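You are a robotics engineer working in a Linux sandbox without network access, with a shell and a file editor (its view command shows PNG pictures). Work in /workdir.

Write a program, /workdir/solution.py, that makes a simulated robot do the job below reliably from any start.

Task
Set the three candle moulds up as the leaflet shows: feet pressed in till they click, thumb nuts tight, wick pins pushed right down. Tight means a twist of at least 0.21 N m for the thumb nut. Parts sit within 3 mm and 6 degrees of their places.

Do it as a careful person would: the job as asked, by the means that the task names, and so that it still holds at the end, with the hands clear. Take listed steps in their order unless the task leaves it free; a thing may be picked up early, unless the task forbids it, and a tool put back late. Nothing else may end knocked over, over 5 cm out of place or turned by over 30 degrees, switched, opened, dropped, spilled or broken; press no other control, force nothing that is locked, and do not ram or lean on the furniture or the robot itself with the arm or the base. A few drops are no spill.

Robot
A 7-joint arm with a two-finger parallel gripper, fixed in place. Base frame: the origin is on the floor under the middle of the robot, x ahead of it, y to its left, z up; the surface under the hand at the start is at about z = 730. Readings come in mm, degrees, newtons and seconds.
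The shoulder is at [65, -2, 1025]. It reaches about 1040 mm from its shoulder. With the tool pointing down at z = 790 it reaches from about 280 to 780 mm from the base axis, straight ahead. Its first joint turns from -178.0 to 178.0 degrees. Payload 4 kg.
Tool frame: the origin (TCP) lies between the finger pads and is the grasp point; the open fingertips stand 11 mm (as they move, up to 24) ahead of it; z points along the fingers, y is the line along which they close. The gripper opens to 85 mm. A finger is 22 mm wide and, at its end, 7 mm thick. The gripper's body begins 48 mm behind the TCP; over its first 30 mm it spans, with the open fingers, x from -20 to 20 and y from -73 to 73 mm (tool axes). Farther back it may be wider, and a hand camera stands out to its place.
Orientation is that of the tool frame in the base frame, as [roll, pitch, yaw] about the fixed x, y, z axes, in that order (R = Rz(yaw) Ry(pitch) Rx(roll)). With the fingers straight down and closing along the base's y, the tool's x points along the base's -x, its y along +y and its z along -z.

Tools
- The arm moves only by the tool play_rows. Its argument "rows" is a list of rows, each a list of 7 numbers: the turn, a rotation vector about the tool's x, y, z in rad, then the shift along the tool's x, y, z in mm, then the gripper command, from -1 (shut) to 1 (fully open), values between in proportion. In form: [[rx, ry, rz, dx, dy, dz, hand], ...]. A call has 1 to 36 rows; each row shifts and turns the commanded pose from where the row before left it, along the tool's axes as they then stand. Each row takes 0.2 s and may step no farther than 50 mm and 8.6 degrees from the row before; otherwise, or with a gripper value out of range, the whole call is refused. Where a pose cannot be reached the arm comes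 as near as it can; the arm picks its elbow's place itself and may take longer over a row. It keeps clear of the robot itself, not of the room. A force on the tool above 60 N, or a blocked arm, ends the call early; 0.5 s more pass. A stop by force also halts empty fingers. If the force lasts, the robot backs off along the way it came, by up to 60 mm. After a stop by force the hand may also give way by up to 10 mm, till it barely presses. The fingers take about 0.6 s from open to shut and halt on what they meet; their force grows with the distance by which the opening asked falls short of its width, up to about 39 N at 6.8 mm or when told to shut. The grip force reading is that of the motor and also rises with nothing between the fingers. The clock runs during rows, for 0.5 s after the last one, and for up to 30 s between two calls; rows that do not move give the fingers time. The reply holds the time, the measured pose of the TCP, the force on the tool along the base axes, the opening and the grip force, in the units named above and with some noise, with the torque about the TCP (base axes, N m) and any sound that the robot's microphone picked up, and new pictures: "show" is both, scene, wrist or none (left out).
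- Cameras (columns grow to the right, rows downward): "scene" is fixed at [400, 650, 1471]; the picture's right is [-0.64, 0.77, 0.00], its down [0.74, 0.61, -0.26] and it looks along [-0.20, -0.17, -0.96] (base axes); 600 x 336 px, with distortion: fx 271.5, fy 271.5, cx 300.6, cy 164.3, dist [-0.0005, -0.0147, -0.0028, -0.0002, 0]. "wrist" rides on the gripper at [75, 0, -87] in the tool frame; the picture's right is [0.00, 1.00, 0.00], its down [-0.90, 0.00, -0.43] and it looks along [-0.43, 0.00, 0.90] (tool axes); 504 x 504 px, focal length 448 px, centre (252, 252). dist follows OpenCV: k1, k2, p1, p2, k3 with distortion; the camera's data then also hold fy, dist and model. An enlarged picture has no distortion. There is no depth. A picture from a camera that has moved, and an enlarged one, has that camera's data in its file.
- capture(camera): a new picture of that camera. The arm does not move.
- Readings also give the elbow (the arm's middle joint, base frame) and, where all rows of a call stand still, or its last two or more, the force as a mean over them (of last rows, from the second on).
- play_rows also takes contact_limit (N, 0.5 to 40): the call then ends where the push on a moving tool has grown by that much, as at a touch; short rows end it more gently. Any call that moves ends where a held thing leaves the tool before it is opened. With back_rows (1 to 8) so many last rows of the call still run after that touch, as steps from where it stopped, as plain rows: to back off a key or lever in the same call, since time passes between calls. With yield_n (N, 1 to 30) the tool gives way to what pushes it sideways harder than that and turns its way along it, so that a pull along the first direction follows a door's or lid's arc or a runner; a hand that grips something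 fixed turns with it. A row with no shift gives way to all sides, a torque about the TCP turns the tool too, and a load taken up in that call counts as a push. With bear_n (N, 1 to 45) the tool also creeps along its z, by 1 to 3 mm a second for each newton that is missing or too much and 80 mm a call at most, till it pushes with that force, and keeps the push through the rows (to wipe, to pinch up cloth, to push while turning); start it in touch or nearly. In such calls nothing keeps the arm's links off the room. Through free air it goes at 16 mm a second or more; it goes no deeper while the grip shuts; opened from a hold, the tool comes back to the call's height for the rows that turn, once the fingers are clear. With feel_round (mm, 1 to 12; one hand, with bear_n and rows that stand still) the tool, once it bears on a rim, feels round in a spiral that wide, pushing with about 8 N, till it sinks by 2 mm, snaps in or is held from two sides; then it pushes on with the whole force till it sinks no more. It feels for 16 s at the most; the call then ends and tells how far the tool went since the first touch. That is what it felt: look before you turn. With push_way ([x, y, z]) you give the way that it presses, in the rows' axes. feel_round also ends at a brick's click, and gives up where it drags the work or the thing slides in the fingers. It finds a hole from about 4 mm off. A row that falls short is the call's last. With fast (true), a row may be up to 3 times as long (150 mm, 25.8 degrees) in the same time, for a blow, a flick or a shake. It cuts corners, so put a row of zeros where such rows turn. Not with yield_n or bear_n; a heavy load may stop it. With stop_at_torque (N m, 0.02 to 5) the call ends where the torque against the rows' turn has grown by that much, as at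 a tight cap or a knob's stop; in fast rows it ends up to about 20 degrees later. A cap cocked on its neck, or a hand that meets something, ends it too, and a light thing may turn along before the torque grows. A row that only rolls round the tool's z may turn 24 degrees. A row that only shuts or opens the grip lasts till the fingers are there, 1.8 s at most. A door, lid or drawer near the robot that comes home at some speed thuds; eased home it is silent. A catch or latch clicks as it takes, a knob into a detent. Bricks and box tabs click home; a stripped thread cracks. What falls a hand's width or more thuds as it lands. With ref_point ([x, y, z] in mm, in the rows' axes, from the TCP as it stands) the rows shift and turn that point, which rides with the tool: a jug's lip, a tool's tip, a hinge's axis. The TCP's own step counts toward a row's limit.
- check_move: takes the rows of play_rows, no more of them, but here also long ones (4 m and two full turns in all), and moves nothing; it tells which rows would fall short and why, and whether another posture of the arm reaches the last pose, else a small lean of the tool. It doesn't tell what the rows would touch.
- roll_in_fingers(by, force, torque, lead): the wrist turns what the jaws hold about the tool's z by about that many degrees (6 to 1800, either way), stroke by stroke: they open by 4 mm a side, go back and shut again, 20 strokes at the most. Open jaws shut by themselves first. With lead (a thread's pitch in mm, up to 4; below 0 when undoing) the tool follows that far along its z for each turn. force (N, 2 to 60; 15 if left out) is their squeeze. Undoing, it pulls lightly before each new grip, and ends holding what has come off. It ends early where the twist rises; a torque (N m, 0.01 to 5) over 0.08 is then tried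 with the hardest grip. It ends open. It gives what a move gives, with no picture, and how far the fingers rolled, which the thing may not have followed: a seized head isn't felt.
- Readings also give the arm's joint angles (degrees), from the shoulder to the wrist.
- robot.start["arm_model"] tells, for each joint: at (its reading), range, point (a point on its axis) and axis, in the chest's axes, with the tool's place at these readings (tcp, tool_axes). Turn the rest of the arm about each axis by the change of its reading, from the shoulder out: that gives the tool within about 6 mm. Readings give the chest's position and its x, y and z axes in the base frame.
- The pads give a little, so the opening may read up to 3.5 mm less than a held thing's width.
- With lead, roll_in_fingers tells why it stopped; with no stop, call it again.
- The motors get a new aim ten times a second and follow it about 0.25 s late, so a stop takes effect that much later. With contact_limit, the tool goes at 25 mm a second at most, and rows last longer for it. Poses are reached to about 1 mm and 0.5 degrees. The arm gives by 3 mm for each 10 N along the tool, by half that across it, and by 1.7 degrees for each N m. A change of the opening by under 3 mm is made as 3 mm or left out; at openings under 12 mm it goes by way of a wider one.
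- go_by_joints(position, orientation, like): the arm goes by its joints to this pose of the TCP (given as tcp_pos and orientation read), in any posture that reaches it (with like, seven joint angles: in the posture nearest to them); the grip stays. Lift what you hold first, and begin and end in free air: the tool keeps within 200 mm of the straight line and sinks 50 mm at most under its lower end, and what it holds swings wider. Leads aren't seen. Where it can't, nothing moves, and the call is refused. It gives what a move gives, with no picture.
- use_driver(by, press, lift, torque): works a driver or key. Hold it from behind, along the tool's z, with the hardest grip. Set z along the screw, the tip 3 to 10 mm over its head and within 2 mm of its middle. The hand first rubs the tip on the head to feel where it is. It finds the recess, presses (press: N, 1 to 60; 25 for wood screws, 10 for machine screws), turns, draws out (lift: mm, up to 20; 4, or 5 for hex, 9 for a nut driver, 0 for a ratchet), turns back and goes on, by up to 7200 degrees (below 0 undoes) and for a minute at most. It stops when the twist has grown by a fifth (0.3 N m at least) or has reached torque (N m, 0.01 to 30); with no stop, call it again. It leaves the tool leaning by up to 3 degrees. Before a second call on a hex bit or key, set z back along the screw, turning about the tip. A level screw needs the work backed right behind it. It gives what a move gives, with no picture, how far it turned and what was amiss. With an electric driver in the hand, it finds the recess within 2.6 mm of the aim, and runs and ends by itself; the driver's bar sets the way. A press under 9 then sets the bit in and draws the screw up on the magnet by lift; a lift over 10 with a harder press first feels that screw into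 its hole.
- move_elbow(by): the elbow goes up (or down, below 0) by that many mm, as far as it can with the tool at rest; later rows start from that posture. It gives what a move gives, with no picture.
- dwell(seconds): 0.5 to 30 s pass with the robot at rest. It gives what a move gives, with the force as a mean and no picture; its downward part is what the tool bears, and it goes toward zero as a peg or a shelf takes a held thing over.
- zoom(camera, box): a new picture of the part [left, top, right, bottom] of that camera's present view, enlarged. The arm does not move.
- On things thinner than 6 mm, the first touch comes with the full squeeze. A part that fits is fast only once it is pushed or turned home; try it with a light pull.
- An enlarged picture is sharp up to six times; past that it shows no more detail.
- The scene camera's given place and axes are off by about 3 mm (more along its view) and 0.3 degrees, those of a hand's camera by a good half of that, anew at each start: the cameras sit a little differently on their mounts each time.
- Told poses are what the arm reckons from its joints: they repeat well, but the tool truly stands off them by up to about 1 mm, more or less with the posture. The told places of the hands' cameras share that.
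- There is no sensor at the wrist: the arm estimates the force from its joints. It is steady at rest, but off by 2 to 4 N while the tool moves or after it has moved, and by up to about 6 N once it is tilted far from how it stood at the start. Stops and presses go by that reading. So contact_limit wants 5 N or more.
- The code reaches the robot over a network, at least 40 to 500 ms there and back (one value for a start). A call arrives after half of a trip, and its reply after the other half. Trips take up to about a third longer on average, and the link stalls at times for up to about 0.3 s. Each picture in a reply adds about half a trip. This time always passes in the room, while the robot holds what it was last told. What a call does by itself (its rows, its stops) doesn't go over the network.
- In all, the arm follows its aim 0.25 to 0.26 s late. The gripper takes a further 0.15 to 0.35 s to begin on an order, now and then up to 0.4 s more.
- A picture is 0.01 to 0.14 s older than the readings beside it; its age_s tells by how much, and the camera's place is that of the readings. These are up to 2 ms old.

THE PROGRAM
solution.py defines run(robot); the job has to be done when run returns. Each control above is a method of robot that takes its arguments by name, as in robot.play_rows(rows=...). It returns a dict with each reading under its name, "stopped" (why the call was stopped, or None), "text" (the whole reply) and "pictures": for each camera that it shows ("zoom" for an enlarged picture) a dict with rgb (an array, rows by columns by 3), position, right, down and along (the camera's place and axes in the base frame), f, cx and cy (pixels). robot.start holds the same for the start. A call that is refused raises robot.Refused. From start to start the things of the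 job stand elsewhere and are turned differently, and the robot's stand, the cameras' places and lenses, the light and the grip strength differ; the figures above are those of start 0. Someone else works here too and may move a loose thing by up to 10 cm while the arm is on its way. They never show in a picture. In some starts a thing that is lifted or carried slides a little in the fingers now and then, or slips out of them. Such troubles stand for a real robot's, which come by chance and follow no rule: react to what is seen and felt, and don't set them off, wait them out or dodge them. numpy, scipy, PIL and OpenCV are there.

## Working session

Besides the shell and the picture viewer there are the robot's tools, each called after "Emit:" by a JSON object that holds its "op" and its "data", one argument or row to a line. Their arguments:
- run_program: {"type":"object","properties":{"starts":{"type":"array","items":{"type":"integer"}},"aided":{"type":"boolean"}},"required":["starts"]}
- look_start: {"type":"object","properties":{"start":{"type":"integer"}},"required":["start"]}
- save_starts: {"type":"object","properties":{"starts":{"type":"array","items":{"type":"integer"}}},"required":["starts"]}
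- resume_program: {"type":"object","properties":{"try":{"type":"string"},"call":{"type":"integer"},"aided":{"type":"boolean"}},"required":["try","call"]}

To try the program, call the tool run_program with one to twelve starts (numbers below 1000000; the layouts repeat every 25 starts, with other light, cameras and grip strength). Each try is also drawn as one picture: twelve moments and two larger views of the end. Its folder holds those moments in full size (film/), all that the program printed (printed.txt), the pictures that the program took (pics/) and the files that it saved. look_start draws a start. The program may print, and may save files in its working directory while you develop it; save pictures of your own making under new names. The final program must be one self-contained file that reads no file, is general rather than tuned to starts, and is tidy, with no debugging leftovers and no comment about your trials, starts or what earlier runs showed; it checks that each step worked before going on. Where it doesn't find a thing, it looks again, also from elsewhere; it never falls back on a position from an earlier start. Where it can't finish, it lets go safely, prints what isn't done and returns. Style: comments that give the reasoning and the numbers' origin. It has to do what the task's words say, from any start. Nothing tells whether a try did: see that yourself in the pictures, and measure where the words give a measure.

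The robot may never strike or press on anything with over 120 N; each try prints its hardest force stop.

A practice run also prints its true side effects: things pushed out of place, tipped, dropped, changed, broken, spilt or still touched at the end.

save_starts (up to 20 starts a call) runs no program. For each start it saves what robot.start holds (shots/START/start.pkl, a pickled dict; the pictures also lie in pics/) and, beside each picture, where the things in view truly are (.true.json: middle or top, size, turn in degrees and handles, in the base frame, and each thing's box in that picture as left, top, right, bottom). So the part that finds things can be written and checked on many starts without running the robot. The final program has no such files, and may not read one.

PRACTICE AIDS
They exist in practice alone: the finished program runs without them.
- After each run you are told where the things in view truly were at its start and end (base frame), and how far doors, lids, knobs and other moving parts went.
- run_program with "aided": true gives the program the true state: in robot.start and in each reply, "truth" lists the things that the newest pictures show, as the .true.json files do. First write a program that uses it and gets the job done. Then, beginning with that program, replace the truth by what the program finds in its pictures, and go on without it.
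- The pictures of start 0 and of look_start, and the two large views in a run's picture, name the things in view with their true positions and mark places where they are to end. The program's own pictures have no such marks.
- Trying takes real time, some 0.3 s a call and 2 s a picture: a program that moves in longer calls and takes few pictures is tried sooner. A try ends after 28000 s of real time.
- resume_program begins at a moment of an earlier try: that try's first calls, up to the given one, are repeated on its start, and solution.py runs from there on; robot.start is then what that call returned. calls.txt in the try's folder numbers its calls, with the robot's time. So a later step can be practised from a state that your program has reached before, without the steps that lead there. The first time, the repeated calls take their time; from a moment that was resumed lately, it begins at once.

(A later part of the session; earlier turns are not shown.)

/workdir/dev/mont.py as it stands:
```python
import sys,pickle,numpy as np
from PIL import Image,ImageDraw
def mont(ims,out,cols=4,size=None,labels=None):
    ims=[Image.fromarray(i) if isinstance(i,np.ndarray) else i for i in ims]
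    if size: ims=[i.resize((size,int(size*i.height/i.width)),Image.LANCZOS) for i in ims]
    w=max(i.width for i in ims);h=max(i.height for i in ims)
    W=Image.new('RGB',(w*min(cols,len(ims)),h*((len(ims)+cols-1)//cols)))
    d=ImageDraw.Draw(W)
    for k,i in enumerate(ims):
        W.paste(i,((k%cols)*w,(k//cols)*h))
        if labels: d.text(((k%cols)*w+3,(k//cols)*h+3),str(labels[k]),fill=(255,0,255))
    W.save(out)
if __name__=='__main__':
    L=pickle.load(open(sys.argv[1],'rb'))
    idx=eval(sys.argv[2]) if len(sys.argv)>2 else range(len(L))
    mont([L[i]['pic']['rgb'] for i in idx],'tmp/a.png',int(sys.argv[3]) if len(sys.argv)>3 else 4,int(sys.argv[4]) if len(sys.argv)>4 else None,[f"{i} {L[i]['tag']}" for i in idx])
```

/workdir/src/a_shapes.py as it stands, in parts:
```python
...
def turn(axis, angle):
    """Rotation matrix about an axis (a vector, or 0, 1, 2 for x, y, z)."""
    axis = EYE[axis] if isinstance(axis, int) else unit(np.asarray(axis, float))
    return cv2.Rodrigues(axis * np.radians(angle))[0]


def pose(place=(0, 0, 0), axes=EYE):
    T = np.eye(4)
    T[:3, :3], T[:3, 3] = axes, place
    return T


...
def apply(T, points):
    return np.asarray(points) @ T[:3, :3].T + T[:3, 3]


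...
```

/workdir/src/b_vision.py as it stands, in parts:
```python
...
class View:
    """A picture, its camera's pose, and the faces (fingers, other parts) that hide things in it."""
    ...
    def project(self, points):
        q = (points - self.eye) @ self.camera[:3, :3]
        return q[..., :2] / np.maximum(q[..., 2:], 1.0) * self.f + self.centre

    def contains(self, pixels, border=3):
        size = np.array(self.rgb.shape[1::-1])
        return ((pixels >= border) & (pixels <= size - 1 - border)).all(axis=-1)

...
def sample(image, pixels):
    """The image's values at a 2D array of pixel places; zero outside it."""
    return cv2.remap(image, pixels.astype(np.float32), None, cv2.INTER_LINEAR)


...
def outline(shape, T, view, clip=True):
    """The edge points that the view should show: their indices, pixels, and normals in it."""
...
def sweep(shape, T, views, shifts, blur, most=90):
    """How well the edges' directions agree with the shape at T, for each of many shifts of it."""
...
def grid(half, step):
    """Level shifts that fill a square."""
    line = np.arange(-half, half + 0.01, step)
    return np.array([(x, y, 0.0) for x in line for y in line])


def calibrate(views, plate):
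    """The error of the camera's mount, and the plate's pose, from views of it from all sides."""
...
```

Emit:
{"op": "run_program", "data": {
  "starts": [0,1,2,4,5,9,14,16,17,18,20,22],
  "aided": true
}}

```text
start 0: the program ran to its end; ended at 40 s after 28 calls; force stops 0; side effects: none; picture: runs/009_start0/film.png
truly, at the start (base frame, mm): square mould tube middle [485.0, 109.0, 779.0], turned -176.0 degrees; wick pin middle [554.0, 380.0, 799.0], turned -90.0 degrees; round mould tube middle [341.0, 170.0, 779.0], turned -133.0 degrees; wick pin middle [554.0, 321.0, 799.0], turned -90.0 degrees; six-sided mould tube middle [396.0, 65.0, 779.0], turned 32.0 degrees; wick pin middle [554.0, 259.0, 799.0], turned -90.0 degrees; wick bridge middle [358.0, 354.0, 746.0], turned -89.0 degrees; square mould foot middle [268.0, 366.0, 753.0], turned 44.0 degrees; round mould foot middle [562.0, 523.0, 753.0], turned 95.0 degrees; six-sided mould foot middle [239.0, 531.0, 751.0], turned -163.0 degrees; thumb nut middle [260.0, 435.0, 747.0], turned -118.0 degrees; thumb nut middle [260.0, 181.0, 747.0], turned 99.0 degrees; candle mould board middle [420.0, 320.0, 754.0], turned -90.0 degrees; mould base plate middle [450.0, 320.0, 809.0], turned -90.0 degrees
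truly, at the end (base frame, mm): wick pin middle [554.0, 380.0, 799.0], turned -90.0 degrees; round mould tube middle [341.0, 170.0, 779.0], turned -133.0 degrees; wick pin middle [554.0, 321.0, 799.0], turned -90.0 degrees; six-sided mould tube middle [396.0, 65.0, 779.0], turned 32.0 degrees; wick pin middle [554.0, 259.0, 799.0], turned -90.0 degrees; wick bridge middle [358.0, 354.0, 746.0], turned -89.0 degrees; square mould foot middle [268.0, 366.0, 753.0], turned 44.0 degrees; round mould foot middle [562.0, 523.0, 753.0], turned 95.0 degrees; six-sided mould foot middle [239.0, 531.0, 751.0], turned -163.0 degrees; thumb nut middle [260.0, 435.0, 747.0], turned -118.0 degrees; thumb nut middle [260.0, 181.0, 747.0], turned 99.0 degrees; mould base plate middle [450.0, 320.0, 809.0], turned -90.0 degrees; candle mould board middle [420.0, 320.0, 754.0], turned -90.0 degrees; candle mould leaflet middle [751.0, 371.0, 863.0], turned -95.0 degrees; candle tin lid middle [680.0, 60.0, 737.0], turned -90.0 degrees; gift candle tin middle [770.0, 60.0, 752.0], turned -90.0 degrees

start 1: the program ran to its end; ended at 40 s after 28 calls; force stops 0; side effects: none; picture: runs/009_start1/film.png
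truly, at the start (base frame, mm): square mould tube middle [590.0, 100.0, 779.0], turned -48.0 degrees; wick pin middle [604.0, 430.0, 799.0], turned -90.0 degrees; round mould tube middle [458.0, 176.0, 779.0], turned 16.0 degrees; wick pin middle [604.0, 371.0, 799.0], turned -90.0 degrees; six-sided mould tube middle [407.0, 17.0, 754.0], turned 6.0 degrees; wick pin middle [604.0, 309.0, 799.0], turned -90.0 degrees; wick bridge middle [398.0, 370.0, 746.0], turned -90.0 degrees; square mould foot middle [501.0, 624.0, 753.0], turned -161.0 degrees; round mould foot middle [390.0, 648.0, 753.0], turned -101.0 degrees; six-sided mould foot middle [325.0, 376.0, 753.0], turned 168.0 degrees; thumb nut middle [354.0, 516.0, 747.0], turned 25.0 degrees; thumb nut middle [335.0, 300.0, 747.0], turned -90.0 degrees; mould base plate middle [500.0, 370.0, 809.0], turned -90.0 degrees; candle mould board middle [470.0, 370.0, 754.0], turned -90.0 degrees
truly, at the end (base frame, mm): square mould tube middle [590.0, 100.0, 779.0], turned -48.0 degrees; wick pin middle [604.0, 430.0, 799.0], turned -90.0 degrees; round mould tube middle [458.0, 176.0, 779.0], turned 16.0 degrees; wick pin middle [604.0, 371.0, 799.0], turned -90.0 degrees; six-sided mould tube middle [407.0, 17.0, 754.0], turned 6.0 degrees; wick pin middle [604.0, 309.0, 799.0], turned -90.0 degrees; wick bridge middle [398.0, 370.0, 746.0], turned -90.0 degrees; square mould foot middle [501.0, 624.0, 753.0], turned -161.0 degrees; round mould foot middle [390.0, 648.0, 753.0], turned -101.0 degrees; six-sided mould foot middle [325.0, 376.0, 753.0], turned 168.0 degrees; thumb nut middle [335.0, 300.0, 747.0], turned -90.0 degrees; mould base plate middle [500.0, 370.0, 809.0], turned -90.0 degrees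; candle mould board middle [470.0, 370.0, 754.0], turned -90.0 degrees; candle mould leaflet middle [810.0, 389.0, 863.0], turned -86.0 degrees; candle tin lid middle [730.0, 110.0, 737.0], turned -90.0 degrees; gift candle tin middle [820.0, 110.0, 752.0], turned -90.0 degrees

start 2: the program ran to its end; ended at 46 s after 32 calls; force stops 0; side effects: none; picture: runs/009_start2/film.png
truly, at the start (base frame, mm): square mould tube middle [340.0, 17.0, 751.0], turned -162.0 degrees; wick pin middle [554.0, 430.0, 799.0], turned -90.0 degrees; round mould tube middle [419.0, 169.0, 779.0], turned 166.0 degrees; wick pin middle [554.0, 371.0, 799.0], turned -90.0 degrees; six-sided mould tube middle [257.0, 309.0, 779.0], turned -74.0 degrees; wick pin middle [554.0, 309.0, 799.0], turned -90.0 degrees; wick bridge middle [348.0, 370.0, 746.0], turned -90.0 degrees; square mould foot middle [442.0, 557.0, 753.0], turned -54.0 degrees; round mould foot middle [443.0, 652.0, 753.0], turned -156.0 degrees; six-sided mould foot middle [360.0, 643.0, 753.0], turned -107.0 degrees; thumb nut middle [242.0, 466.0, 742.0], turned -110.0 degrees; thumb nut middle [259.0, 216.0, 747.0], turned -90.0 degrees
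truly, at the end (base frame, mm): square mould tube middle [340.0, 17.0, 751.0], turned -162.0 degrees; wick pin middle [554.0, 430.0, 799.0], turned -90.0 degrees; round mould tube middle [419.0, 169.0, 779.0], turned 166.0 degrees; wick pin middle [554.0, 371.0, 799.0], turned -90.0 degrees; six-sided mould tube middle [257.0, 309.0, 779.0], turned -74.0 degrees; wick pin middle [554.0, 309.0, 799.0], turned -90.0 degrees; wick bridge middle [348.0, 370.0, 746.0], turned -90.0 degrees; square mould foot middle [442.0, 557.0, 753.0], turned -54.0 degrees; round mould foot middle [443.0, 652.0, 753.0], turned -156.0 degrees; six-sided mould foot middle [360.0, 643.0, 753.0], turned -107.0 degrees; thumb nut middle [242.0, 466.0, 742.0], turned -110.0 degrees; thumb nut middle [259.0, 216.0, 747.0], turned -90.0 degrees; mould base plate middle [450.0, 370.0, 809.0], turned -90.0 degrees; candle mould board middle [420.0, 370.0, 754.0], turned -90.0 degrees; candle mould leaflet middle [768.0, 379.0, 863.0], turned -85.0 degrees; gift candle tin middle [770.0, 110.0, 752.0], turned -90.0 degrees

start 4: the program ran to its end; ended at 59 s after 31 calls; force stops 0; side effects: none; picture: runs/009_start4/film.png
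truly, at the start (base frame, mm): square mould tube middle [602.0, 177.0, 777.0], turned -138.0 degrees; wick pin middle [554.0, 480.0, 799.0], turned -90.0 degrees; round mould tube middle [318.0, 160.0, 779.0], turned 14.0 degrees; wick pin middle [554.0, 421.0, 799.0], turned -90.0 degrees; six-sided mould tube middle [263.0, 280.0, 779.0], turned -61.0 degrees; wick pin middle [554.0, 359.0, 799.0], turned -90.0 degrees; wick bridge middle [348.0, 420.0, 746.0], turned -90.0 degrees; square mould foot middle [474.0, 622.0, 753.0], turned 53.0 degrees; round mould foot middle [565.0, 688.0, 753.0], turned 7.0 degrees; six-sided mould foot middle [342.0, 640.0, 753.0], turned 149.0 degrees; thumb nut middle [253.0, 517.0, 747.0], turned 70.0 degrees; thumb nut middle [253.0, 350.0, 747.0], turned 130.0 degrees; leaf cloth middle [584.0, -12.0, 751.0], its own corners [[485.0, 0.0, 740.0], [573.0, 21.0, 731.0], [739.0, 51.0, 740.0], [584.0, -122.0, 732.0]], 28% lying open; candle tin lid middle [680.0, 160.0, 737.0], turned -90.0 degrees
truly, at the end (base frame, mm): square mould tube middle [602.0, 177.0, 777.0], turned -138.0 degrees; wick pin middle [554.0, 480.0, 799.0], turned -90.0 degrees; round mould tube middle [318.0, 160.0, 779.0], turned 14.0 degrees; wick pin middle [554.0, 421.0, 799.0], turned -90.0 degrees; six-sided mould tube middle [263.0, 280.0, 779.0], turned -61.0 degrees; wick pin middle [554.0, 359.0, 799.0], turned -90.0 degrees; wick bridge middle [348.0, 420.0, 746.0], turned -90.0 degrees; square mould foot middle [474.0, 622.0, 753.0], turned 53.0 degrees; round mould foot middle [565.0, 688.0, 753.0], turned 7.0 degrees; six-sided mould foot middle [342.0, 640.0, 753.0], turned 149.0 degrees; thumb nut middle [253.0, 517.0, 747.0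], turned 70.0 degrees; thumb nut middle [253.0, 350.0, 747.0], turned 130.0 degrees; mould base plate middle [450.0, 420.0, 809.0], turned -90.0 degrees; candle mould board middle [420.0, 420.0, 754.0], turned -90.0 degrees; candle mould leaflet middle [759.0, 488.0, 863.0], turned -86.0 degrees; candle tin lid middle [680.0, 160.0, 737.0], turned -90.0 degrees

start 5: the program ran to its end; ended at 47 s after 30 calls; force stops 0; side effects: none; picture: runs/009_start5/film.png
truly, at the start (base frame, mm): square mould tube middle [655.0, 120.0, 751.0], turned 109.0 degrees; wick pin middle [554.0, 380.0, 799.0], turned -90.0 degrees; round mould tube middle [267.0, 118.0, 779.0], turned -173.0 degrees; wick pin middle [554.0, 321.0, 799.0], turned -90.0 degrees; six-sided mould tube middle [294.0, 354.0, 779.0], turned -79.0 degrees; wick pin middle [554.0, 259.0, 799.0], turned -90.0 degrees; wick bridge middle [348.0, 320.0, 746.0], turned -90.0 degrees; square mould foot middle [433.0, 622.0, 750.0], turned -77.0 degrees; round mould foot middle [483.0, 521.0, 753.0], turned -159.0 degrees; six-sided mould foot middle [324.0, 518.0, 753.0], turned -147.0 degrees; thumb nut middle [295.0, 432.0, 747.0], turned -76.0 degrees; thumb nut middle [299.0, 277.0, 747.0], turned 9.0 degrees; leaf cloth middle [584.0, -112.0, 751.0], its own corners [[485.0, -100.0, 740.0], [573.0, -79.0, 731.0], [739.0, -49.0, 740.0], [584.0, -222.0, 732.0]], 28% lying open; candle tin lid middle [680.0, 60.0, 737.0], turned -90.0 degrees; gift candle tin middle [770.0, 60.0, 752.0], turned -90.0 degrees; mould base plate middle [450.0, 320.0, 809.0], turned -90.0 degrees
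truly, at the end (base frame, mm): square mould tube middle [655.0, 120.0, 751.0], turned 109.0 degrees; wick pin middle [554.0, 380.0, 799.0], turned -90.0 degrees; round mould tube middle [267.0, 118.0, 779.0], turned -173.0 degrees; wick pin middle [554.0, 321.0, 799.0], turned -90.0 degrees; six-sided mould tube middle [294.0, 354.0, 779.0], turned -79.0 degrees; wick pin middle [554.0, 259.0, 799.0], turned -90.0 degrees; wick bridge middle [348.0, 320.0, 746.0], turned -90.0 degrees; square mould foot middle [433.0, 622.0, 750.0], turned -77.0 degrees; round mould foot middle [483.0, 521.0, 753.0], turned -159.0 degrees; six-sided mould foot middle [324.0, 518.0, 753.0], turned -147.0 degrees; thumb nut middle [295.0, 432.0, 747.0], turned -76.0 degrees; thumb nut middle [299.0, 277.0, 747.0], turned 9.0 degrees; mould base plate middle [450.0, 320.0, 809.0], turned -90.0 degrees; candle mould board middle [420.0, 320.0, 754.0], turned -90.0 degrees; candle mould leaflet middle [729.0, 392.0, 863.0], turned -89.0 degrees; candle tin lid middle [680.0, 60.0, 737.0], turned -90.0 degrees

start 9: the program ran to its end; ended at 40 s after 28 calls; force stops 0; side effects: none; picture: runs/009_start9/film.png
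truly, at the start (base frame, mm): square mould tube middle [568.0, 227.0, 779.0], turned -36.0 degrees; wick pin middle [554.0, 430.0, 799.0], turned -90.0 degrees; round mould tube middle [305.0, 35.0, 753.0], turned 0.0 degrees; wick pin middle [554.0, 371.0, 799.0], turned -90.0 degrees; six-sided mould tube middle [437.0, 182.0, 779.0], turned 18.0 degrees; wick pin middle [554.0, 309.0, 799.0], turned -90.0 degrees; wick bridge middle [348.0, 370.0, 746.0], turned -90.0 degrees; square mould foot middle [442.0, 559.0, 753.0], turned -114.0 degrees; round mould foot middle [447.0, 642.0, 753.0], turned -8.0 degrees; six-sided mould foot middle [274.0, 419.0, 753.0], turned 99.0 degrees; thumb nut middle [253.0, 523.0, 747.0], turned 4.0 degrees; thumb nut middle [279.0, 324.0, 747.0], turned 11.0 degrees; mould base plate middle [450.0, 370.0, 809.0], turned -90.0 degrees; candle mould board middle [420.0, 370.0, 754.0], turned -90.0 degrees; candle tin lid middle [680.0, 110.0, 737.0], turned -90.0 degrees; candle mould leaflet middle [733.0, 375.0, 863.0], turned -91.0 degrees
truly, at the end (base frame, mm): square mould tube middle [568.0, 227.0, 779.0], turned -36.0 degrees; wick pin middle [554.0, 430.0, 799.0], turned -90.0 degrees; round mould tube middle [305.0, 35.0, 753.0], turned 0.0 degrees; wick pin middle [554.0, 371.0, 799.0], turned -90.0 degrees; six-sided mould tube middle [437.0, 182.0, 779.0], turned 18.0 degrees; wick pin middle [554.0, 309.0, 799.0], turned -90.0 degrees; wick bridge middle [348.0, 370.0, 746.0], turned -90.0 degrees; square mould foot middle [442.0, 559.0, 753.0], turned -114.0 degrees; round mould foot middle [447.0, 642.0, 753.0], turned -8.0 degrees; six-sided mould foot middle [274.0, 419.0, 753.0], turned 99.0 degrees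; thumb nut middle [253.0, 523.0, 747.0], turned 4.0 degrees; thumb nut middle [279.0, 324.0, 747.0], turned 11.0 degrees; mould base plate middle [450.0, 370.0, 809.0], turned -90.0 degrees; candle mould board middle [420.0, 370.0, 754.0], turned -90.0 degrees; candle mould leaflet middle [733.0, 375.0, 863.0], turned -91.0 degrees; candle tin lid middle [680.0, 110.0, 737.0], turned -90.0 degrees

start 14: the program ran to its end; ended at 39 s after 28 calls; force stops 0; side effects: none; picture: runs/009_start14/film.png
truly, at the start (base frame, mm): square mould tube middle [585.0, 133.0, 779.0], turned -151.0 degrees; wick pin middle [554.0, 430.0, 799.0], turned -90.0 degrees; round mould tube middle [494.0, 113.0, 779.0], turned -116.0 degrees; wick pin middle [554.0, 371.0, 799.0], turned -90.0 degrees; six-sided mould tube middle [351.0, 62.0, 776.0], turned 81.0 degrees; wick pin middle [554.0, 309.0, 799.0], turned -90.0 degrees; wick bridge middle [348.0, 370.0, 746.0], turned -90.0 degrees; square mould foot middle [420.0, 595.0, 753.0], turned -90.0 degrees; round mould foot middle [499.0, 629.0, 753.0], turned 76.0 degrees; six-sided mould foot middle [331.0, 563.0, 753.0], turned 127.0 degrees; thumb nut middle [266.0, 477.0, 747.0], turned 18.0 degrees; thumb nut middle [241.0, 307.0, 741.0], turned -116.0 degrees; candle mould board middle [420.0, 370.0, 754.0], turned -90.0 degrees; mould base plate middle [450.0, 370.0, 809.0], turned -90.0 degrees
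truly, at the end (base frame, mm): square mould tube middle [585.0, 133.0, 779.0], turned -151.0 degrees; wick pin middle [554.0, 430.0, 799.0], turned -90.0 degrees; wick pin middle [554.0, 371.0, 799.0], turned -90.0 degrees; six-sided mould tube middle [351.0, 62.0, 776.0], turned 81.0 degrees; wick pin middle [554.0, 309.0, 799.0], turned -90.0 degrees; wick bridge middle [348.0, 370.0, 746.0], turned -90.0 degrees; square mould foot middle [420.0, 595.0, 753.0], turned -90.0 degrees; round mould foot middle [499.0, 629.0, 753.0], turned 76.0 degrees; six-sided mould foot middle [331.0, 563.0, 753.0], turned 127.0 degrees; thumb nut middle [266.0, 477.0, 747.0], turned 18.0 degrees; thumb nut middle [241.0, 307.0, 741.0], turned -116.0 degrees; mould base plate middle [450.0, 370.0, 809.0], turned -90.0 degrees; candle mould board middle [420.0, 370.0, 754.0], turned -90.0 degrees; candle mould leaflet middle [762.0, 448.0, 863.0], turned -85.0 degrees; candle tin lid middle [680.0, 110.0, 737.0], turned -90.0 degrees; gift candle tin middle [770.0, 110.0, 752.0], turned -90.0 degrees

start 16: the program ran to its end; ended at 36 s after 28 calls; force stops 0; side effects: none; picture: runs/009_start16/film.png
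truly, at the start (base frame, mm): square mould tube middle [703.0, -34.0, 777.0], turned -42.0 degrees; wick pin middle [654.0, 280.0, 799.0], turned -90.0 degrees; round mould tube middle [444.0, -61.0, 779.0], turned 44.0 degrees; wick pin middle [654.0, 221.0, 799.0], turned -90.0 degrees; six-sided mould tube middle [481.0, 25.0, 779.0], turned -17.0 degrees; wick pin middle [654.0, 159.0, 799.0], turned -90.0 degrees; wick bridge middle [448.0, 220.0, 746.0], turned -90.0 degrees; square mould foot middle [503.0, 448.0, 753.0], turned -110.0 degrees; round mould foot middle [665.0, 457.0, 753.0], turned 64.0 degrees; six-sided mould foot middle [374.0, 485.0, 753.0], turned 32.0 degrees; thumb nut middle [389.0, 360.0, 747.0], turned 94.0 degrees; thumb nut middle [342.0, 135.0, 742.0], turned -43.0 degrees; candle mould board middle [520.0, 220.0, 754.0], turned -90.0 degrees; mould base plate middle [550.0, 220.0, 809.0], turned -90.0 degrees
truly, at the end (base frame, mm): square mould tube middle [703.0, -34.0, 777.0], turned -42.0 degrees; wick pin middle [654.0, 280.0, 799.0], turned -90.0 degrees; round mould tube middle [444.0, -61.0, 779.0], turned 44.0 degrees; wick pin middle [654.0, 221.0, 799.0], turned -90.0 degrees; six-sided mould tube middle [481.0, 25.0, 779.0], turned -17.0 degrees; wick pin middle [654.0, 159.0, 799.0], turned -90.0 degrees; wick bridge middle [448.0, 220.0, 746.0], turned -90.0 degrees; square mould foot middle [503.0, 448.0, 753.0], turned -110.0 degrees; round mould foot middle [665.0, 457.0, 753.0], turned 64.0 degrees; six-sided mould foot middle [374.0, 485.0, 753.0], turned 32.0 degrees; thumb nut middle [389.0, 360.0, 747.0], turned 94.0 degrees; thumb nut middle [342.0, 135.0, 742.0], turned -43.0 degrees; mould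 base plate middle [550.0, 220.0, 809.0], turned -90.0 degrees; candle mould board middle [520.0, 220.0, 754.0], turned -90.0 degrees; candle mould leaflet middle [855.0, 236.0, 863.0], turned -96.0 degrees; candle tin lid middle [780.0, -40.0, 737.0], turned -90.0 degrees

start 17: the program ran to its end; ended at 43 s after 30 calls; force stops 0; side effects: none; picture: runs/009_start17/film.png
truly, at the start (base frame, mm): square mould tube middle [696.0, -108.0, 779.0], turned -81.0 degrees; wick pin middle [704.0, 130.0, 799.0], turned -90.0 degrees; round mould tube middle [472.0, -129.0, 779.0], turned -57.0 degrees; wick pin middle [704.0, 71.0, 799.0], turned -90.0 degrees; six-sided mould tube middle [778.0, -184.0, 763.0], turned 101.0 degrees; wick pin middle [704.0, 9.0, 799.0], turned -90.0 degrees; wick bridge middle [498.0, 70.0, 746.0], turned -90.0 degrees; square mould foot middle [551.0, 251.0, 753.0], turned 171.0 degrees; round mould foot middle [415.0, 262.0, 753.0], turned 35.0 degrees; six-sided mould foot middle [457.0, 346.0, 753.0], turned 82.0 degrees; thumb nut middle [422.0, 144.0, 747.0], turned -74.0 degrees; thumb nut middle [421.0, -2.0, 747.0], turned 28.0 degrees; leaf cloth middle [734.0, -362.0, 751.0], its own corners [[635.0, -350.0, 740.0], [723.0, -329.0, 731.0], [889.0, -299.0, 740.0], [734.0, -472.0, 732.0]], 28% lying open; mould base plate middle [600.0, 70.0, 809.0], turned -90.0 degrees; candle mould board middle [570.0, 70.0, 754.0], turned -90.0 degrees; candle tin lid middle [830.0, -190.0, 737.0], turned -90.0 degrees
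truly, at the end (base frame, mm): square mould tube middle [696.0, -108.0, 779.0], turned -81.0 degrees; wick pin middle [704.0, 130.0, 799.0], turned -90.0 degrees; round mould tube middle [472.0, -129.0, 779.0], turned -57.0 degrees; wick pin middle [704.0, 71.0, 799.0], turned -90.0 degrees; wick pin middle [704.0, 9.0, 799.0], turned -90.0 degrees; wick bridge middle [498.0, 70.0, 746.0], turned -90.0 degrees; square mould foot middle [551.0, 251.0, 753.0], turned 171.0 degrees; round mould foot middle [415.0, 262.0, 753.0], turned 35.0 degrees; six-sided mould foot middle [457.0, 346.0, 753.0], turned 82.0 degrees; thumb nut middle [422.0, 144.0, 747.0], turned -74.0 degrees; thumb nut middle [421.0, -2.0, 747.0], turned 28.0 degrees; mould base plate middle [600.0, 70.0, 809.0], turned -90.0 degrees; candle mould board middle [570.0, 70.0, 754.0], turned -90.0 degrees; candle mould leaflet middle [891.0, 96.0, 863.0], turned -93.0 degrees; gift candle tin middle [920.0, -190.0, 752.0], turned -90.0 degrees

start 18: the program ran to its end; ended at 48 s after 28 calls; force stops 0; side effects: none; picture: runs/009_start18/film.png
truly, at the start (base frame, mm): square mould tube middle [608.0, 229.0, 779.0], turned 3.0 degrees; wick pin middle [604.0, 480.0, 799.0], turned -90.0 degrees; round mould tube middle [391.0, 297.0, 779.0], turned -172.0 degrees; wick pin middle [604.0, 421.0, 799.0], turned -90.0 degrees; six-sided mould tube middle [330.0, 111.0, 775.0], turned -147.0 degrees; wick pin middle [604.0, 359.0, 799.0], turned -90.0 degrees; wick bridge middle [290.0, 346.0, 742.0], turned -90.0 degrees; square mould foot middle [345.0, 722.0, 751.0], turned -33.0 degrees; round mould foot middle [329.0, 546.0, 753.0], turned 89.0 degrees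; six-sided mould foot middle [400.0, 436.0, 753.0], turned -83.0 degrees; thumb nut middle [394.0, 508.0, 747.0], turned 140.0 degrees; thumb nut middle [335.0, 350.0, 747.0], turned -90.0 degrees; mould base plate middle [500.0, 420.0, 809.0], turned -90.0 degrees; candle mould board middle [470.0, 420.0, 754.0], turned -90.0 degrees; leaf cloth middle [634.0, -12.0, 751.0], its own corners [[535.0, 0.0, 740.0], [623.0, 21.0, 731.0], [789.0, 51.0, 740.0], [634.0, -122.0, 732.0]], 28% lying open
truly, at the end (base frame, mm): square mould tube middle [608.0, 229.0, 779.0], turned 3.0 degrees; wick pin middle [604.0, 480.0, 799.0], turned -90.0 degrees; round mould tube middle [391.0, 297.0, 779.0], turned -172.0 degrees; wick pin middle [604.0, 421.0, 799.0], turned -90.0 degrees; six-sided mould tube middle [330.0, 111.0, 775.0], turned -147.0 degrees; wick pin middle [604.0, 359.0, 799.0], turned -90.0 degrees; wick bridge middle [290.0, 346.0, 742.0], turned -90.0 degrees; square mould foot middle [345.0, 722.0, 751.0], turned -33.0 degrees; round mould foot middle [329.0, 546.0, 753.0], turned 89.0 degrees; six-sided mould foot middle [400.0, 436.0, 753.0], turned -83.0 degrees; thumb nut middle [394.0, 508.0, 747.0], turned 140.0 degrees; thumb nut middle [335.0, 350.0, 747.0], turned -90.0 degrees; mould base plate middle [500.0, 420.0, 809.0], turned -90.0 degrees; candle mould board middle [470.0, 420.0, 754.0], turned -90.0 degrees; candle mould leaflet middle [767.0, 467.0, 863.0], turned -86.0 degrees; candle tin lid middle [730.0, 160.0, 737.0], turned -90.0 degrees

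start 20: the program ran to its end; ended at 38 s after 28 calls; force stops 0; side effects: none; picture: runs/009_start20/film.png
truly, at the start (base frame, mm): square mould tube middle [534.0, 328.0, 779.0], turned -69.0 degrees; wick pin middle [270.0, 604.0, 799.0], turned 0.0 degrees; round mould tube middle [687.0, 340.0, 754.0], turned 89.0 degrees; wick pin middle [329.0, 604.0, 799.0], turned 0.0 degrees; six-sided mould tube middle [652.0, 664.0, 754.0], turned 131.0 degrees; wick pin middle [391.0, 604.0, 799.0], turned 0.0 degrees; wick bridge middle [330.0, 398.0, 746.0], turned 0.0 degrees; square mould foot middle [122.0, 510.0, 753.0], turned 156.0 degrees; round mould foot middle [198.0, 326.0, 753.0], turned -99.0 degrees; six-sided mould foot middle [106.0, 587.0, 753.0], turned -180.0 degrees; thumb nut middle [286.0, 331.0, 747.0], turned -64.0 degrees; thumb nut middle [476.0, 309.0, 747.0], turned -93.0 degrees; mould base plate middle [330.0, 500.0, 809.0], turned 0.0 degrees; candle mould board middle [330.0, 470.0, 754.0], turned 0.0 degrees; folded yellow t-shirt middle [-105.0, 681.0, 761.0], turned 1.0 degrees; folded yellow t-shirt middle [-97.0, 680.0, 740.0], turned -1.0 degrees
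truly, at the end (base frame, mm): square mould tube middle [534.0, 328.0, 779.0], turned -69.0 degrees; wick pin middle [270.0, 604.0, 799.0], turned 0.0 degrees; round mould tube middle [687.0, 340.0, 754.0], turned 89.0 degrees; wick pin middle [329.0, 604.0, 799.0], turned 0.0 degrees; six-sided mould tube middle [652.0, 664.0, 754.0], turned 131.0 degrees; wick pin middle [391.0, 604.0, 799.0], turned 0.0 degrees; wick bridge middle [330.0, 398.0, 746.0], turned 0.0 degrees; square mould foot middle [122.0, 510.0, 753.0], turned 156.0 degrees; round mould foot middle [198.0, 326.0, 753.0], turned -99.0 degrees; six-sided mould foot middle [106.0, 587.0, 753.0], turned -180.0 degrees; thumb nut middle [286.0, 331.0, 747.0], turned -64.0 degrees; thumb nut middle [476.0, 309.0, 747.0], turned -93.0 degrees; mould base plate middle [330.0, 500.0, 809.0], turned 0.0 degrees; candle mould board middle [330.0, 470.0, 754.0], turned 0.0 degrees; candle mould leaflet middle [277.0, 813.0, 863.0], turned 9.0 degrees; candle tin lid middle [590.0, 730.0, 737.0], turned 0.0 degrees

start 22: the program ran to its end; ended at 43 s after 28 calls; force stops 0; side effects: none; picture: runs/009_start22/film.png
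truly, at the start (base frame, mm): square mould tube middle [634.0, -187.0, 779.0], turned -144.0 degrees; wick pin middle [704.0, 130.0, 799.0], turned -90.0 degrees; round mould tube middle [612.0, -117.0, 779.0], turned -81.0 degrees; wick pin middle [704.0, 71.0, 799.0], turned -90.0 degrees; six-sided mould tube middle [394.0, -231.0, 774.0], turned -164.0 degrees; wick pin middle [704.0, 9.0, 799.0], turned -90.0 degrees; wick bridge middle [507.0, 24.0, 746.0], turned -80.0 degrees; square mould foot middle [410.0, 67.0, 753.0], turned -138.0 degrees; round mould foot middle [591.0, 368.0, 751.0], turned -88.0 degrees; six-sided mould foot middle [392.0, 334.0, 751.0], turned -42.0 degrees; thumb nut middle [390.0, 220.0, 741.0], turned 177.0 degrees; thumb nut middle [437.0, -35.0, 747.0], turned -45.0 degrees; mould base plate middle [600.0, 70.0, 809.0], turned -90.0 degrees; candle mould board middle [570.0, 70.0, 754.0], turned -90.0 degrees
truly, at the end (base frame, mm): square mould tube middle [634.0, -187.0, 779.0], turned -144.0 degrees; wick pin middle [704.0, 130.0, 799.0], turned -90.0 degrees; round mould tube middle [612.0, -117.0, 779.0], turned -81.0 degrees; wick pin middle [704.0, 71.0, 799.0], turned -90.0 degrees; six-sided mould tube middle [394.0, -231.0, 774.0], turned -164.0 degrees; wick pin middle [704.0, 9.0, 799.0], turned -90.0 degrees; wick bridge middle [507.0, 24.0, 746.0], turned -80.0 degrees; square mould foot middle [410.0, 67.0, 753.0], turned -138.0 degrees; round mould foot middle [591.0, 368.0, 751.0], turned -88.0 degrees; six-sided mould foot middle [392.0, 334.0, 751.0], turned -42.0 degrees; thumb nut middle [390.0, 220.0, 741.0], turned 177.0 degrees; thumb nut middle [437.0, -35.0, 747.0], turned -45.0 degrees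; mould base plate middle [600.0, 70.0, 809.0], turned -90.0 degrees; candle mould board middle [570.0, 70.0, 754.0], turned -90.0 degrees; candle mould leaflet middle [895.0, 135.0, 863.0], turned -83.0 degrees; candle tin lid middle [830.0, -190.0, 737.0], turned -90.0 degrees
```

```bash
cd /workdir
cat > dev/ld.py <<'E'
import sys,pickle,glob,time;sys.path.insert(0,'/workdir/dev')
from mont import mont
src=''.join(open(f).read() for f in sorted(glob.glob('/workdir/src/*.py')))
exec(compile(src,'src','exec'))
np.set_printoptions(precision=2,suppress=True,linewidth=180)
def load(s,run='009'):
    L=pickle.load(open(f'/workdir/runs/{run}_start{s}/log.pkl','rb'));T={}
    for e in L:
        for t in e['truth'] or []: T[(t['name'],tuple(t['centre']))]=t
    return L,list(T.values())
def draw(v,items,k=1):
    im=cv2.resize(v.rgb,None,fx=k,fy=k,interpolation=cv2.INTER_CUBIC)
    for sh,T in items:
        for p in outline(sh,T,v)[1]:
            cv2.circle(im,tuple(np.round(((p+.5)*k-.5)*16).astype(int)),10,(255,0,255),-1,cv2.LINE_AA,4)
    return im
E
python3 - <<'E'
exec(open('dev/ld.py').read())
ims=[]
for s in(4,5,17,20,16,22):
    L,tr=load(s);P=[t for t in tr if 'plate' in t['name']][0];T=pose([*P['centre'][:2],745],turn(2,P['yaw']))
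    g=np.dstack(np.meshgrid(np.arange(-500,500,1.1),np.arange(330,-290,-1.1),[0])).reshape(-1,1)
    X,Y=np.meshgrid(np.arange(-500,500,1.1),np.arange(330,-290,-1.1));G=apply(T,np.dstack([X,Y,0*X]))
    best=np.full(X.shape,1e9);out=np.zeros(X.shape+(3,),np.uint8)
    for e in L:
        if e['tag']=='survey':
            v=View(e['pic']);px=v.project(G);d=np.linalg.norm(px-[252,220],axis=2)+1e9*~v.contains(px)+1e3*((px[...,1]>310)&(abs(px[...,0]-252)>150));m=d<best;best[m]=d[m];out[m]=sample(v.rgb,px)[m]
    ims.append(out)
print([t for t in tr if 'leaflet' in t['name'] or 'tin' in t['name']])
mont(ims,'tmp/a.png',2)
E
```

```text
[{'name': 'candle mould leaflet', 'centre': [895.0, 135.0, 863.0], 'size': [420.0, 193.0, 265.0], 'yaw': -83.0, 'tilt': 0, 'foot_top_z': [730.0, 995.0]}, {'name': 'candle tin lid', 'centre': [830.0, -190.0, 737.0], 'size': [59.0, 59.0, 14.0], 'yaw': -90.0, 'tilt': 0, 'foot_top_z': [730.0, 744.0]}, {'name': 'gift candle tin', 'centre': [920.0, -190.0, 752.0], 'size': [58.0, 58.0, 45.0], 'yaw': -90.0, 'tilt': 0, 'foot_top_z': [730.0, 775.0]}]
```

View /workdir/tmp/a.png

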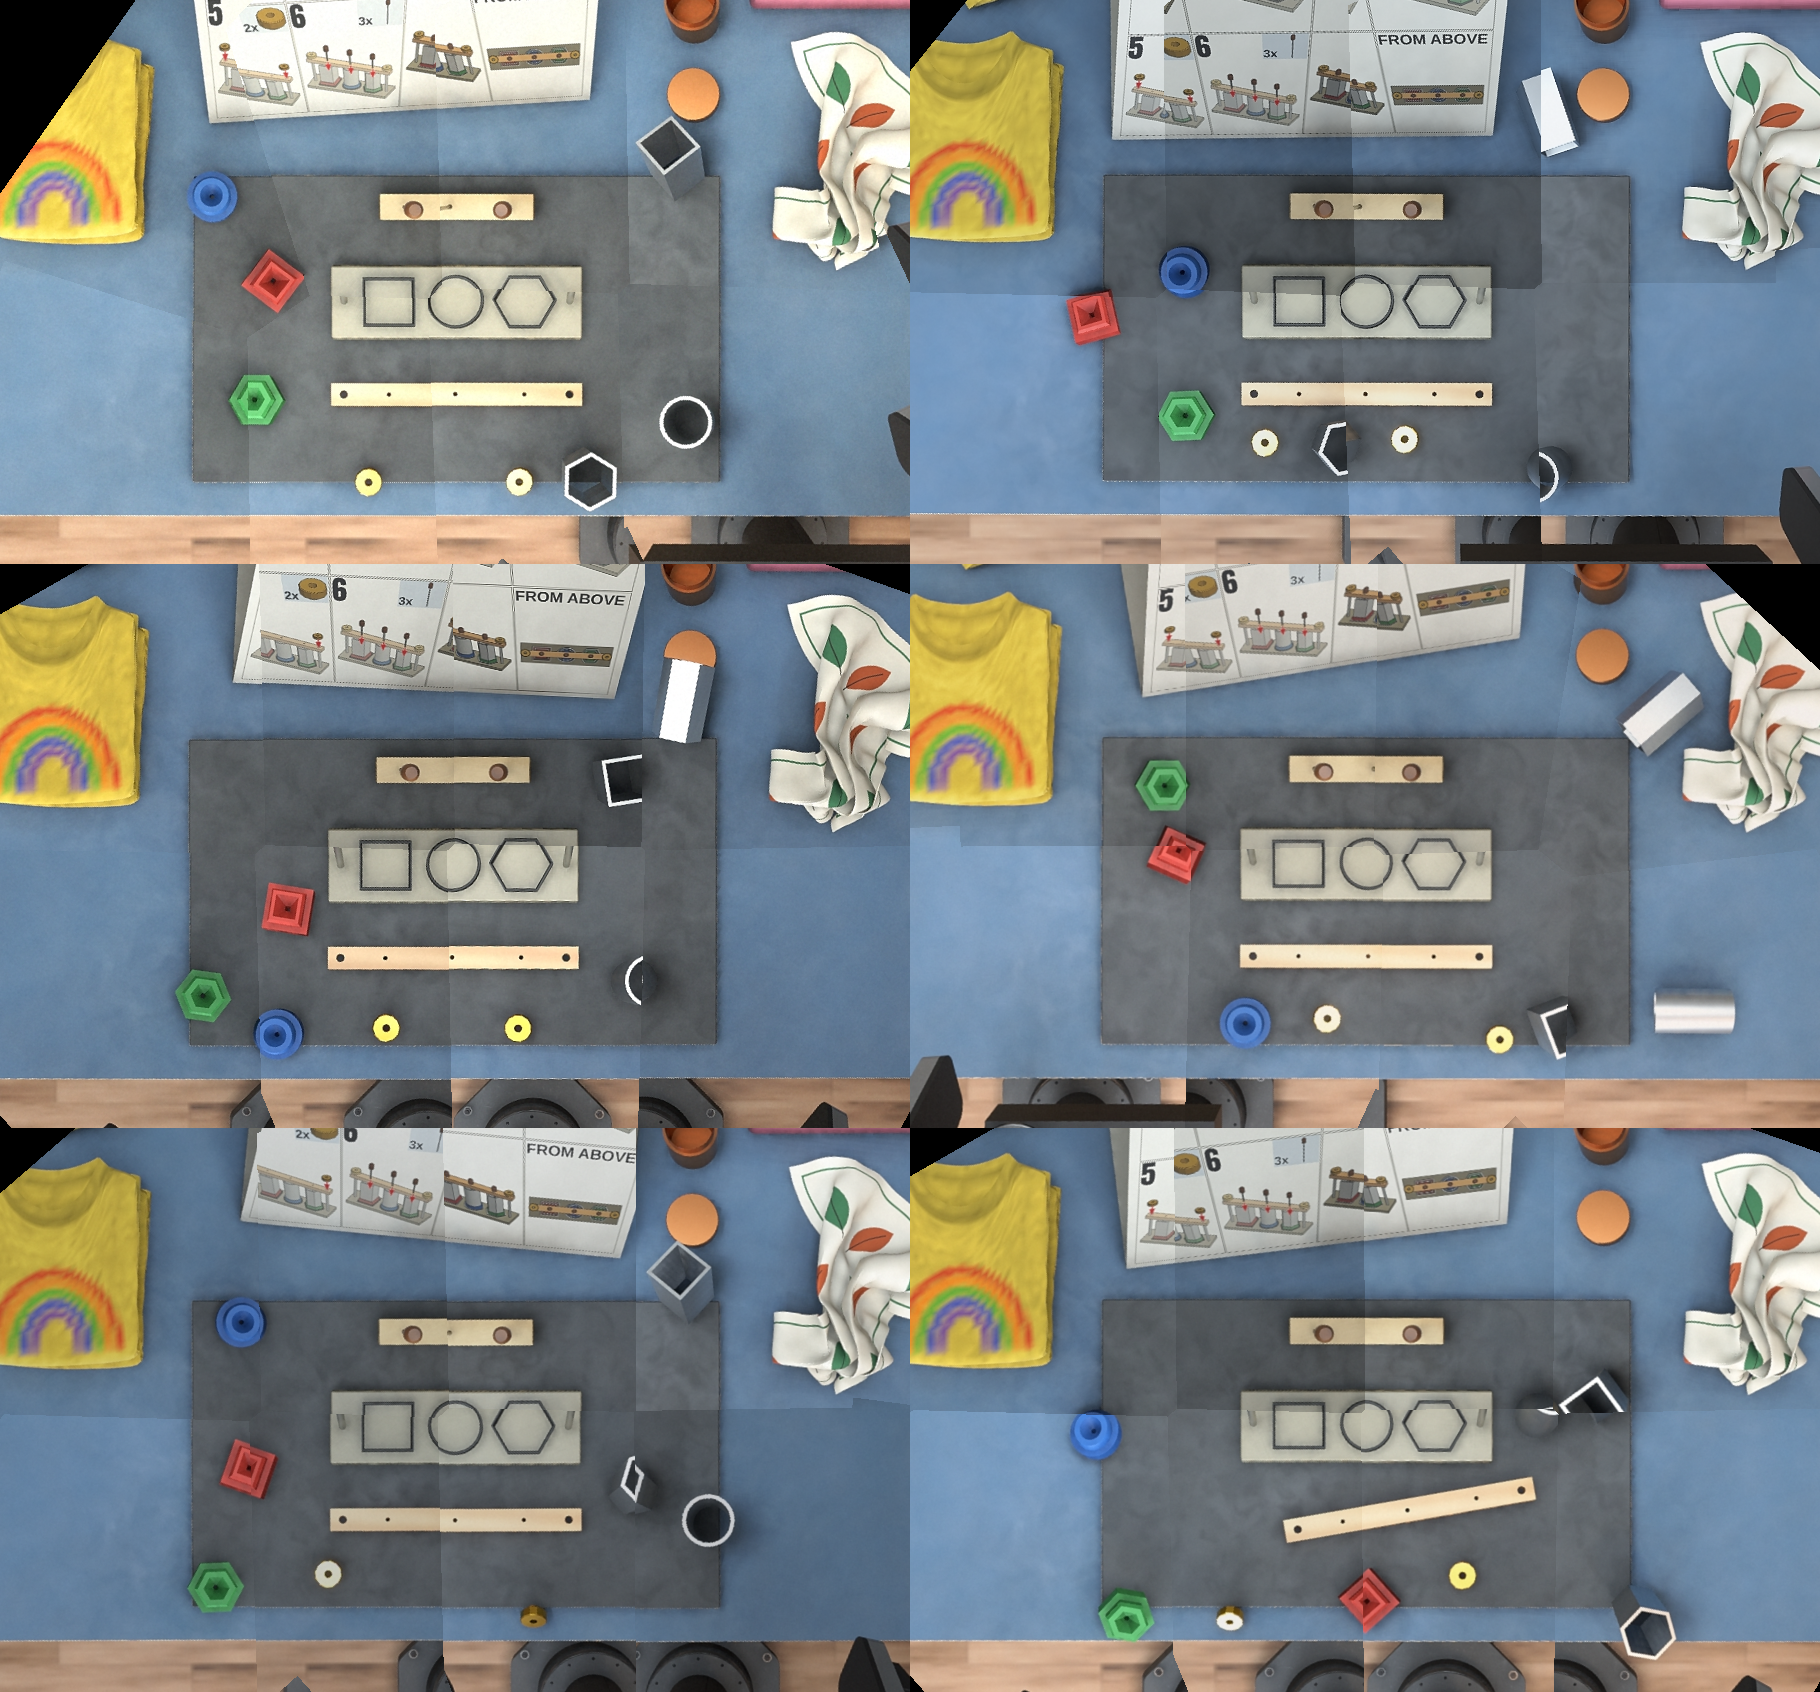

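```bash
cd /workdir; python3 - <<'E'
exec(open('dev/ld.py').read())
for s in(0,1,2,4,5,9,14,16,17,18,20,22):
    L,tr=load(s);B=[t for t in tr if 'board' in t['name']][0];T=pose([*B['centre'][:2],739],turn(2,B['yaw']))
    out={}
    for e in L:
        if e['tag']!='survey':continue
        v=View(e['pic'])
        def col(P):
            px=v.project(P);m=v.contains(px)&~((px[:,1]>310)&(abs(px[:,0]-252)>150))
            return np.median(sample(v.smooth,px[m][None])[0],0) if m.sum()>3 else None
        g=col(apply(T,grid(160,10)*[1.7,1,0]))
        if g is None: continue
        out.setdefault('board',[]).append(g)
        c=col(apply(T,np.array([(x,y,-9) for x in(-320,-310,310,320) for y in range(-170,50,10)]+[(x,-190,-9) for x in range(-290,290,10)])))
        if c is not None: out.setdefault('table',[]).append(c/g*100)
        for t in tr:
            if 'foot' in t['name'] or 'nut' in t['name'] or 'bridge' in t['name'] or 'pin' in t['name']:
                r=15 if 'foot' in t['name'] else 8 if 'pin' not in t['name'] else 3
                c=col(np.array(t['centre'])+[0,0,55*('pin' in t['name'])]+r*np.array([(np.cos(a),np.sin(a),.3) for a in np.arange(0,6.2,.3)]))
                if c is not None: out.setdefault(t['name'][:3]+t['name'][-3:],[]).append(c/g*100)
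    print(s,' '.join(f"{k}{np.median(a,0).astype(int)}" for k,a in sorted(out.items())))
E
```

```text
0 board[100 106 108] rouoot[ 81 132 197] sixoot[ 62 129  66] squoot[167  62  54] table[114 137 158] thunut[234 199  80] wicdge[231 190 143] wicpin[190 154 128]
1 board[88 94 97] rouoot[ 67 110 179] sixoot[ 95 170 100] squoot[202  77  68] table[114 135 161] thunut[251 216  86] wicdge[250 200 154] wicpin[178 140 113]
2 board[ 91  98 103] rouoot[ 85 130 199] sixoot[ 96 181 105] squoot[207  75  66] table[107 134 157] thunut[136  96  31] wicdge[253 203 156] wicpin[172 132 107]
4 board[112 115 114] rouoot[ 85 131 201] sixoot[ 80 151  86] squoot[206  80  72] table[116 137 158] thunut[221 207  99] wicdge[220 197 154] wicpin[152 118  98]
5 board[ 93 103 109] rouoot[ 88 133 203] sixoot[ 97 176 103] squoot[208  71  60] table[117 127 149] thunut[242 212 101] wicdge[233 187 145] wicpin[180 145 121]
9 board[100 104 105] rouoot[ 86 130 199] sixoot[ 80 150  87] squoot[202  78  70] table[117 137 162] thunut[248 207  85] wicdge[235 196 152] wicpin[164 131 107]
14 board[ 91  98 102] rouoot[ 81 127 198] sixoot[ 82 160  88] squoot[200  68  59] table[120 142 164] thunut[198 146  59] wicdge[257 210 161] wicpin[156 117  95]
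16 board[83 88 92] rouoot[ 82 129 200] sixoot[ 96 174 102] squoot[224  87  77] table[115 138 162] thunut[237 187  65] wicdge[253 209 159] wicpin[176 136 115]
17 board[86 91 93] rouoot[ 77 117 183] sixoot[ 89 172  99] squoot[197  72  63] table[112 137 161] thunut[251 239 110] wicdge[255 218 165] wicpin[176 138 118]
18 board[117 122 127] rouoot[ 75 114 175] sixoot[ 68 132  72] squoot[191  66  57] table[119 137 158] thunut[216 185 101] wicdge[210 189 175] wicpin[167 129 105]
20 board[103 106 109] rouoot[ 75 116 179] sixoot[ 85 154  91] squoot[189  70  64] table[112 135 157] thunut[239 224 153] wicdge[243 207 161] wicpin[157 130 116]
22 board[ 97 102 107] rouoot[ 63 105 174] sixoot[ 76 150  82] squoot[205  79  69] table[111 133 154] thunut[245 226 124] wicdge[251 206 154] wicpin[171 128 107]
```

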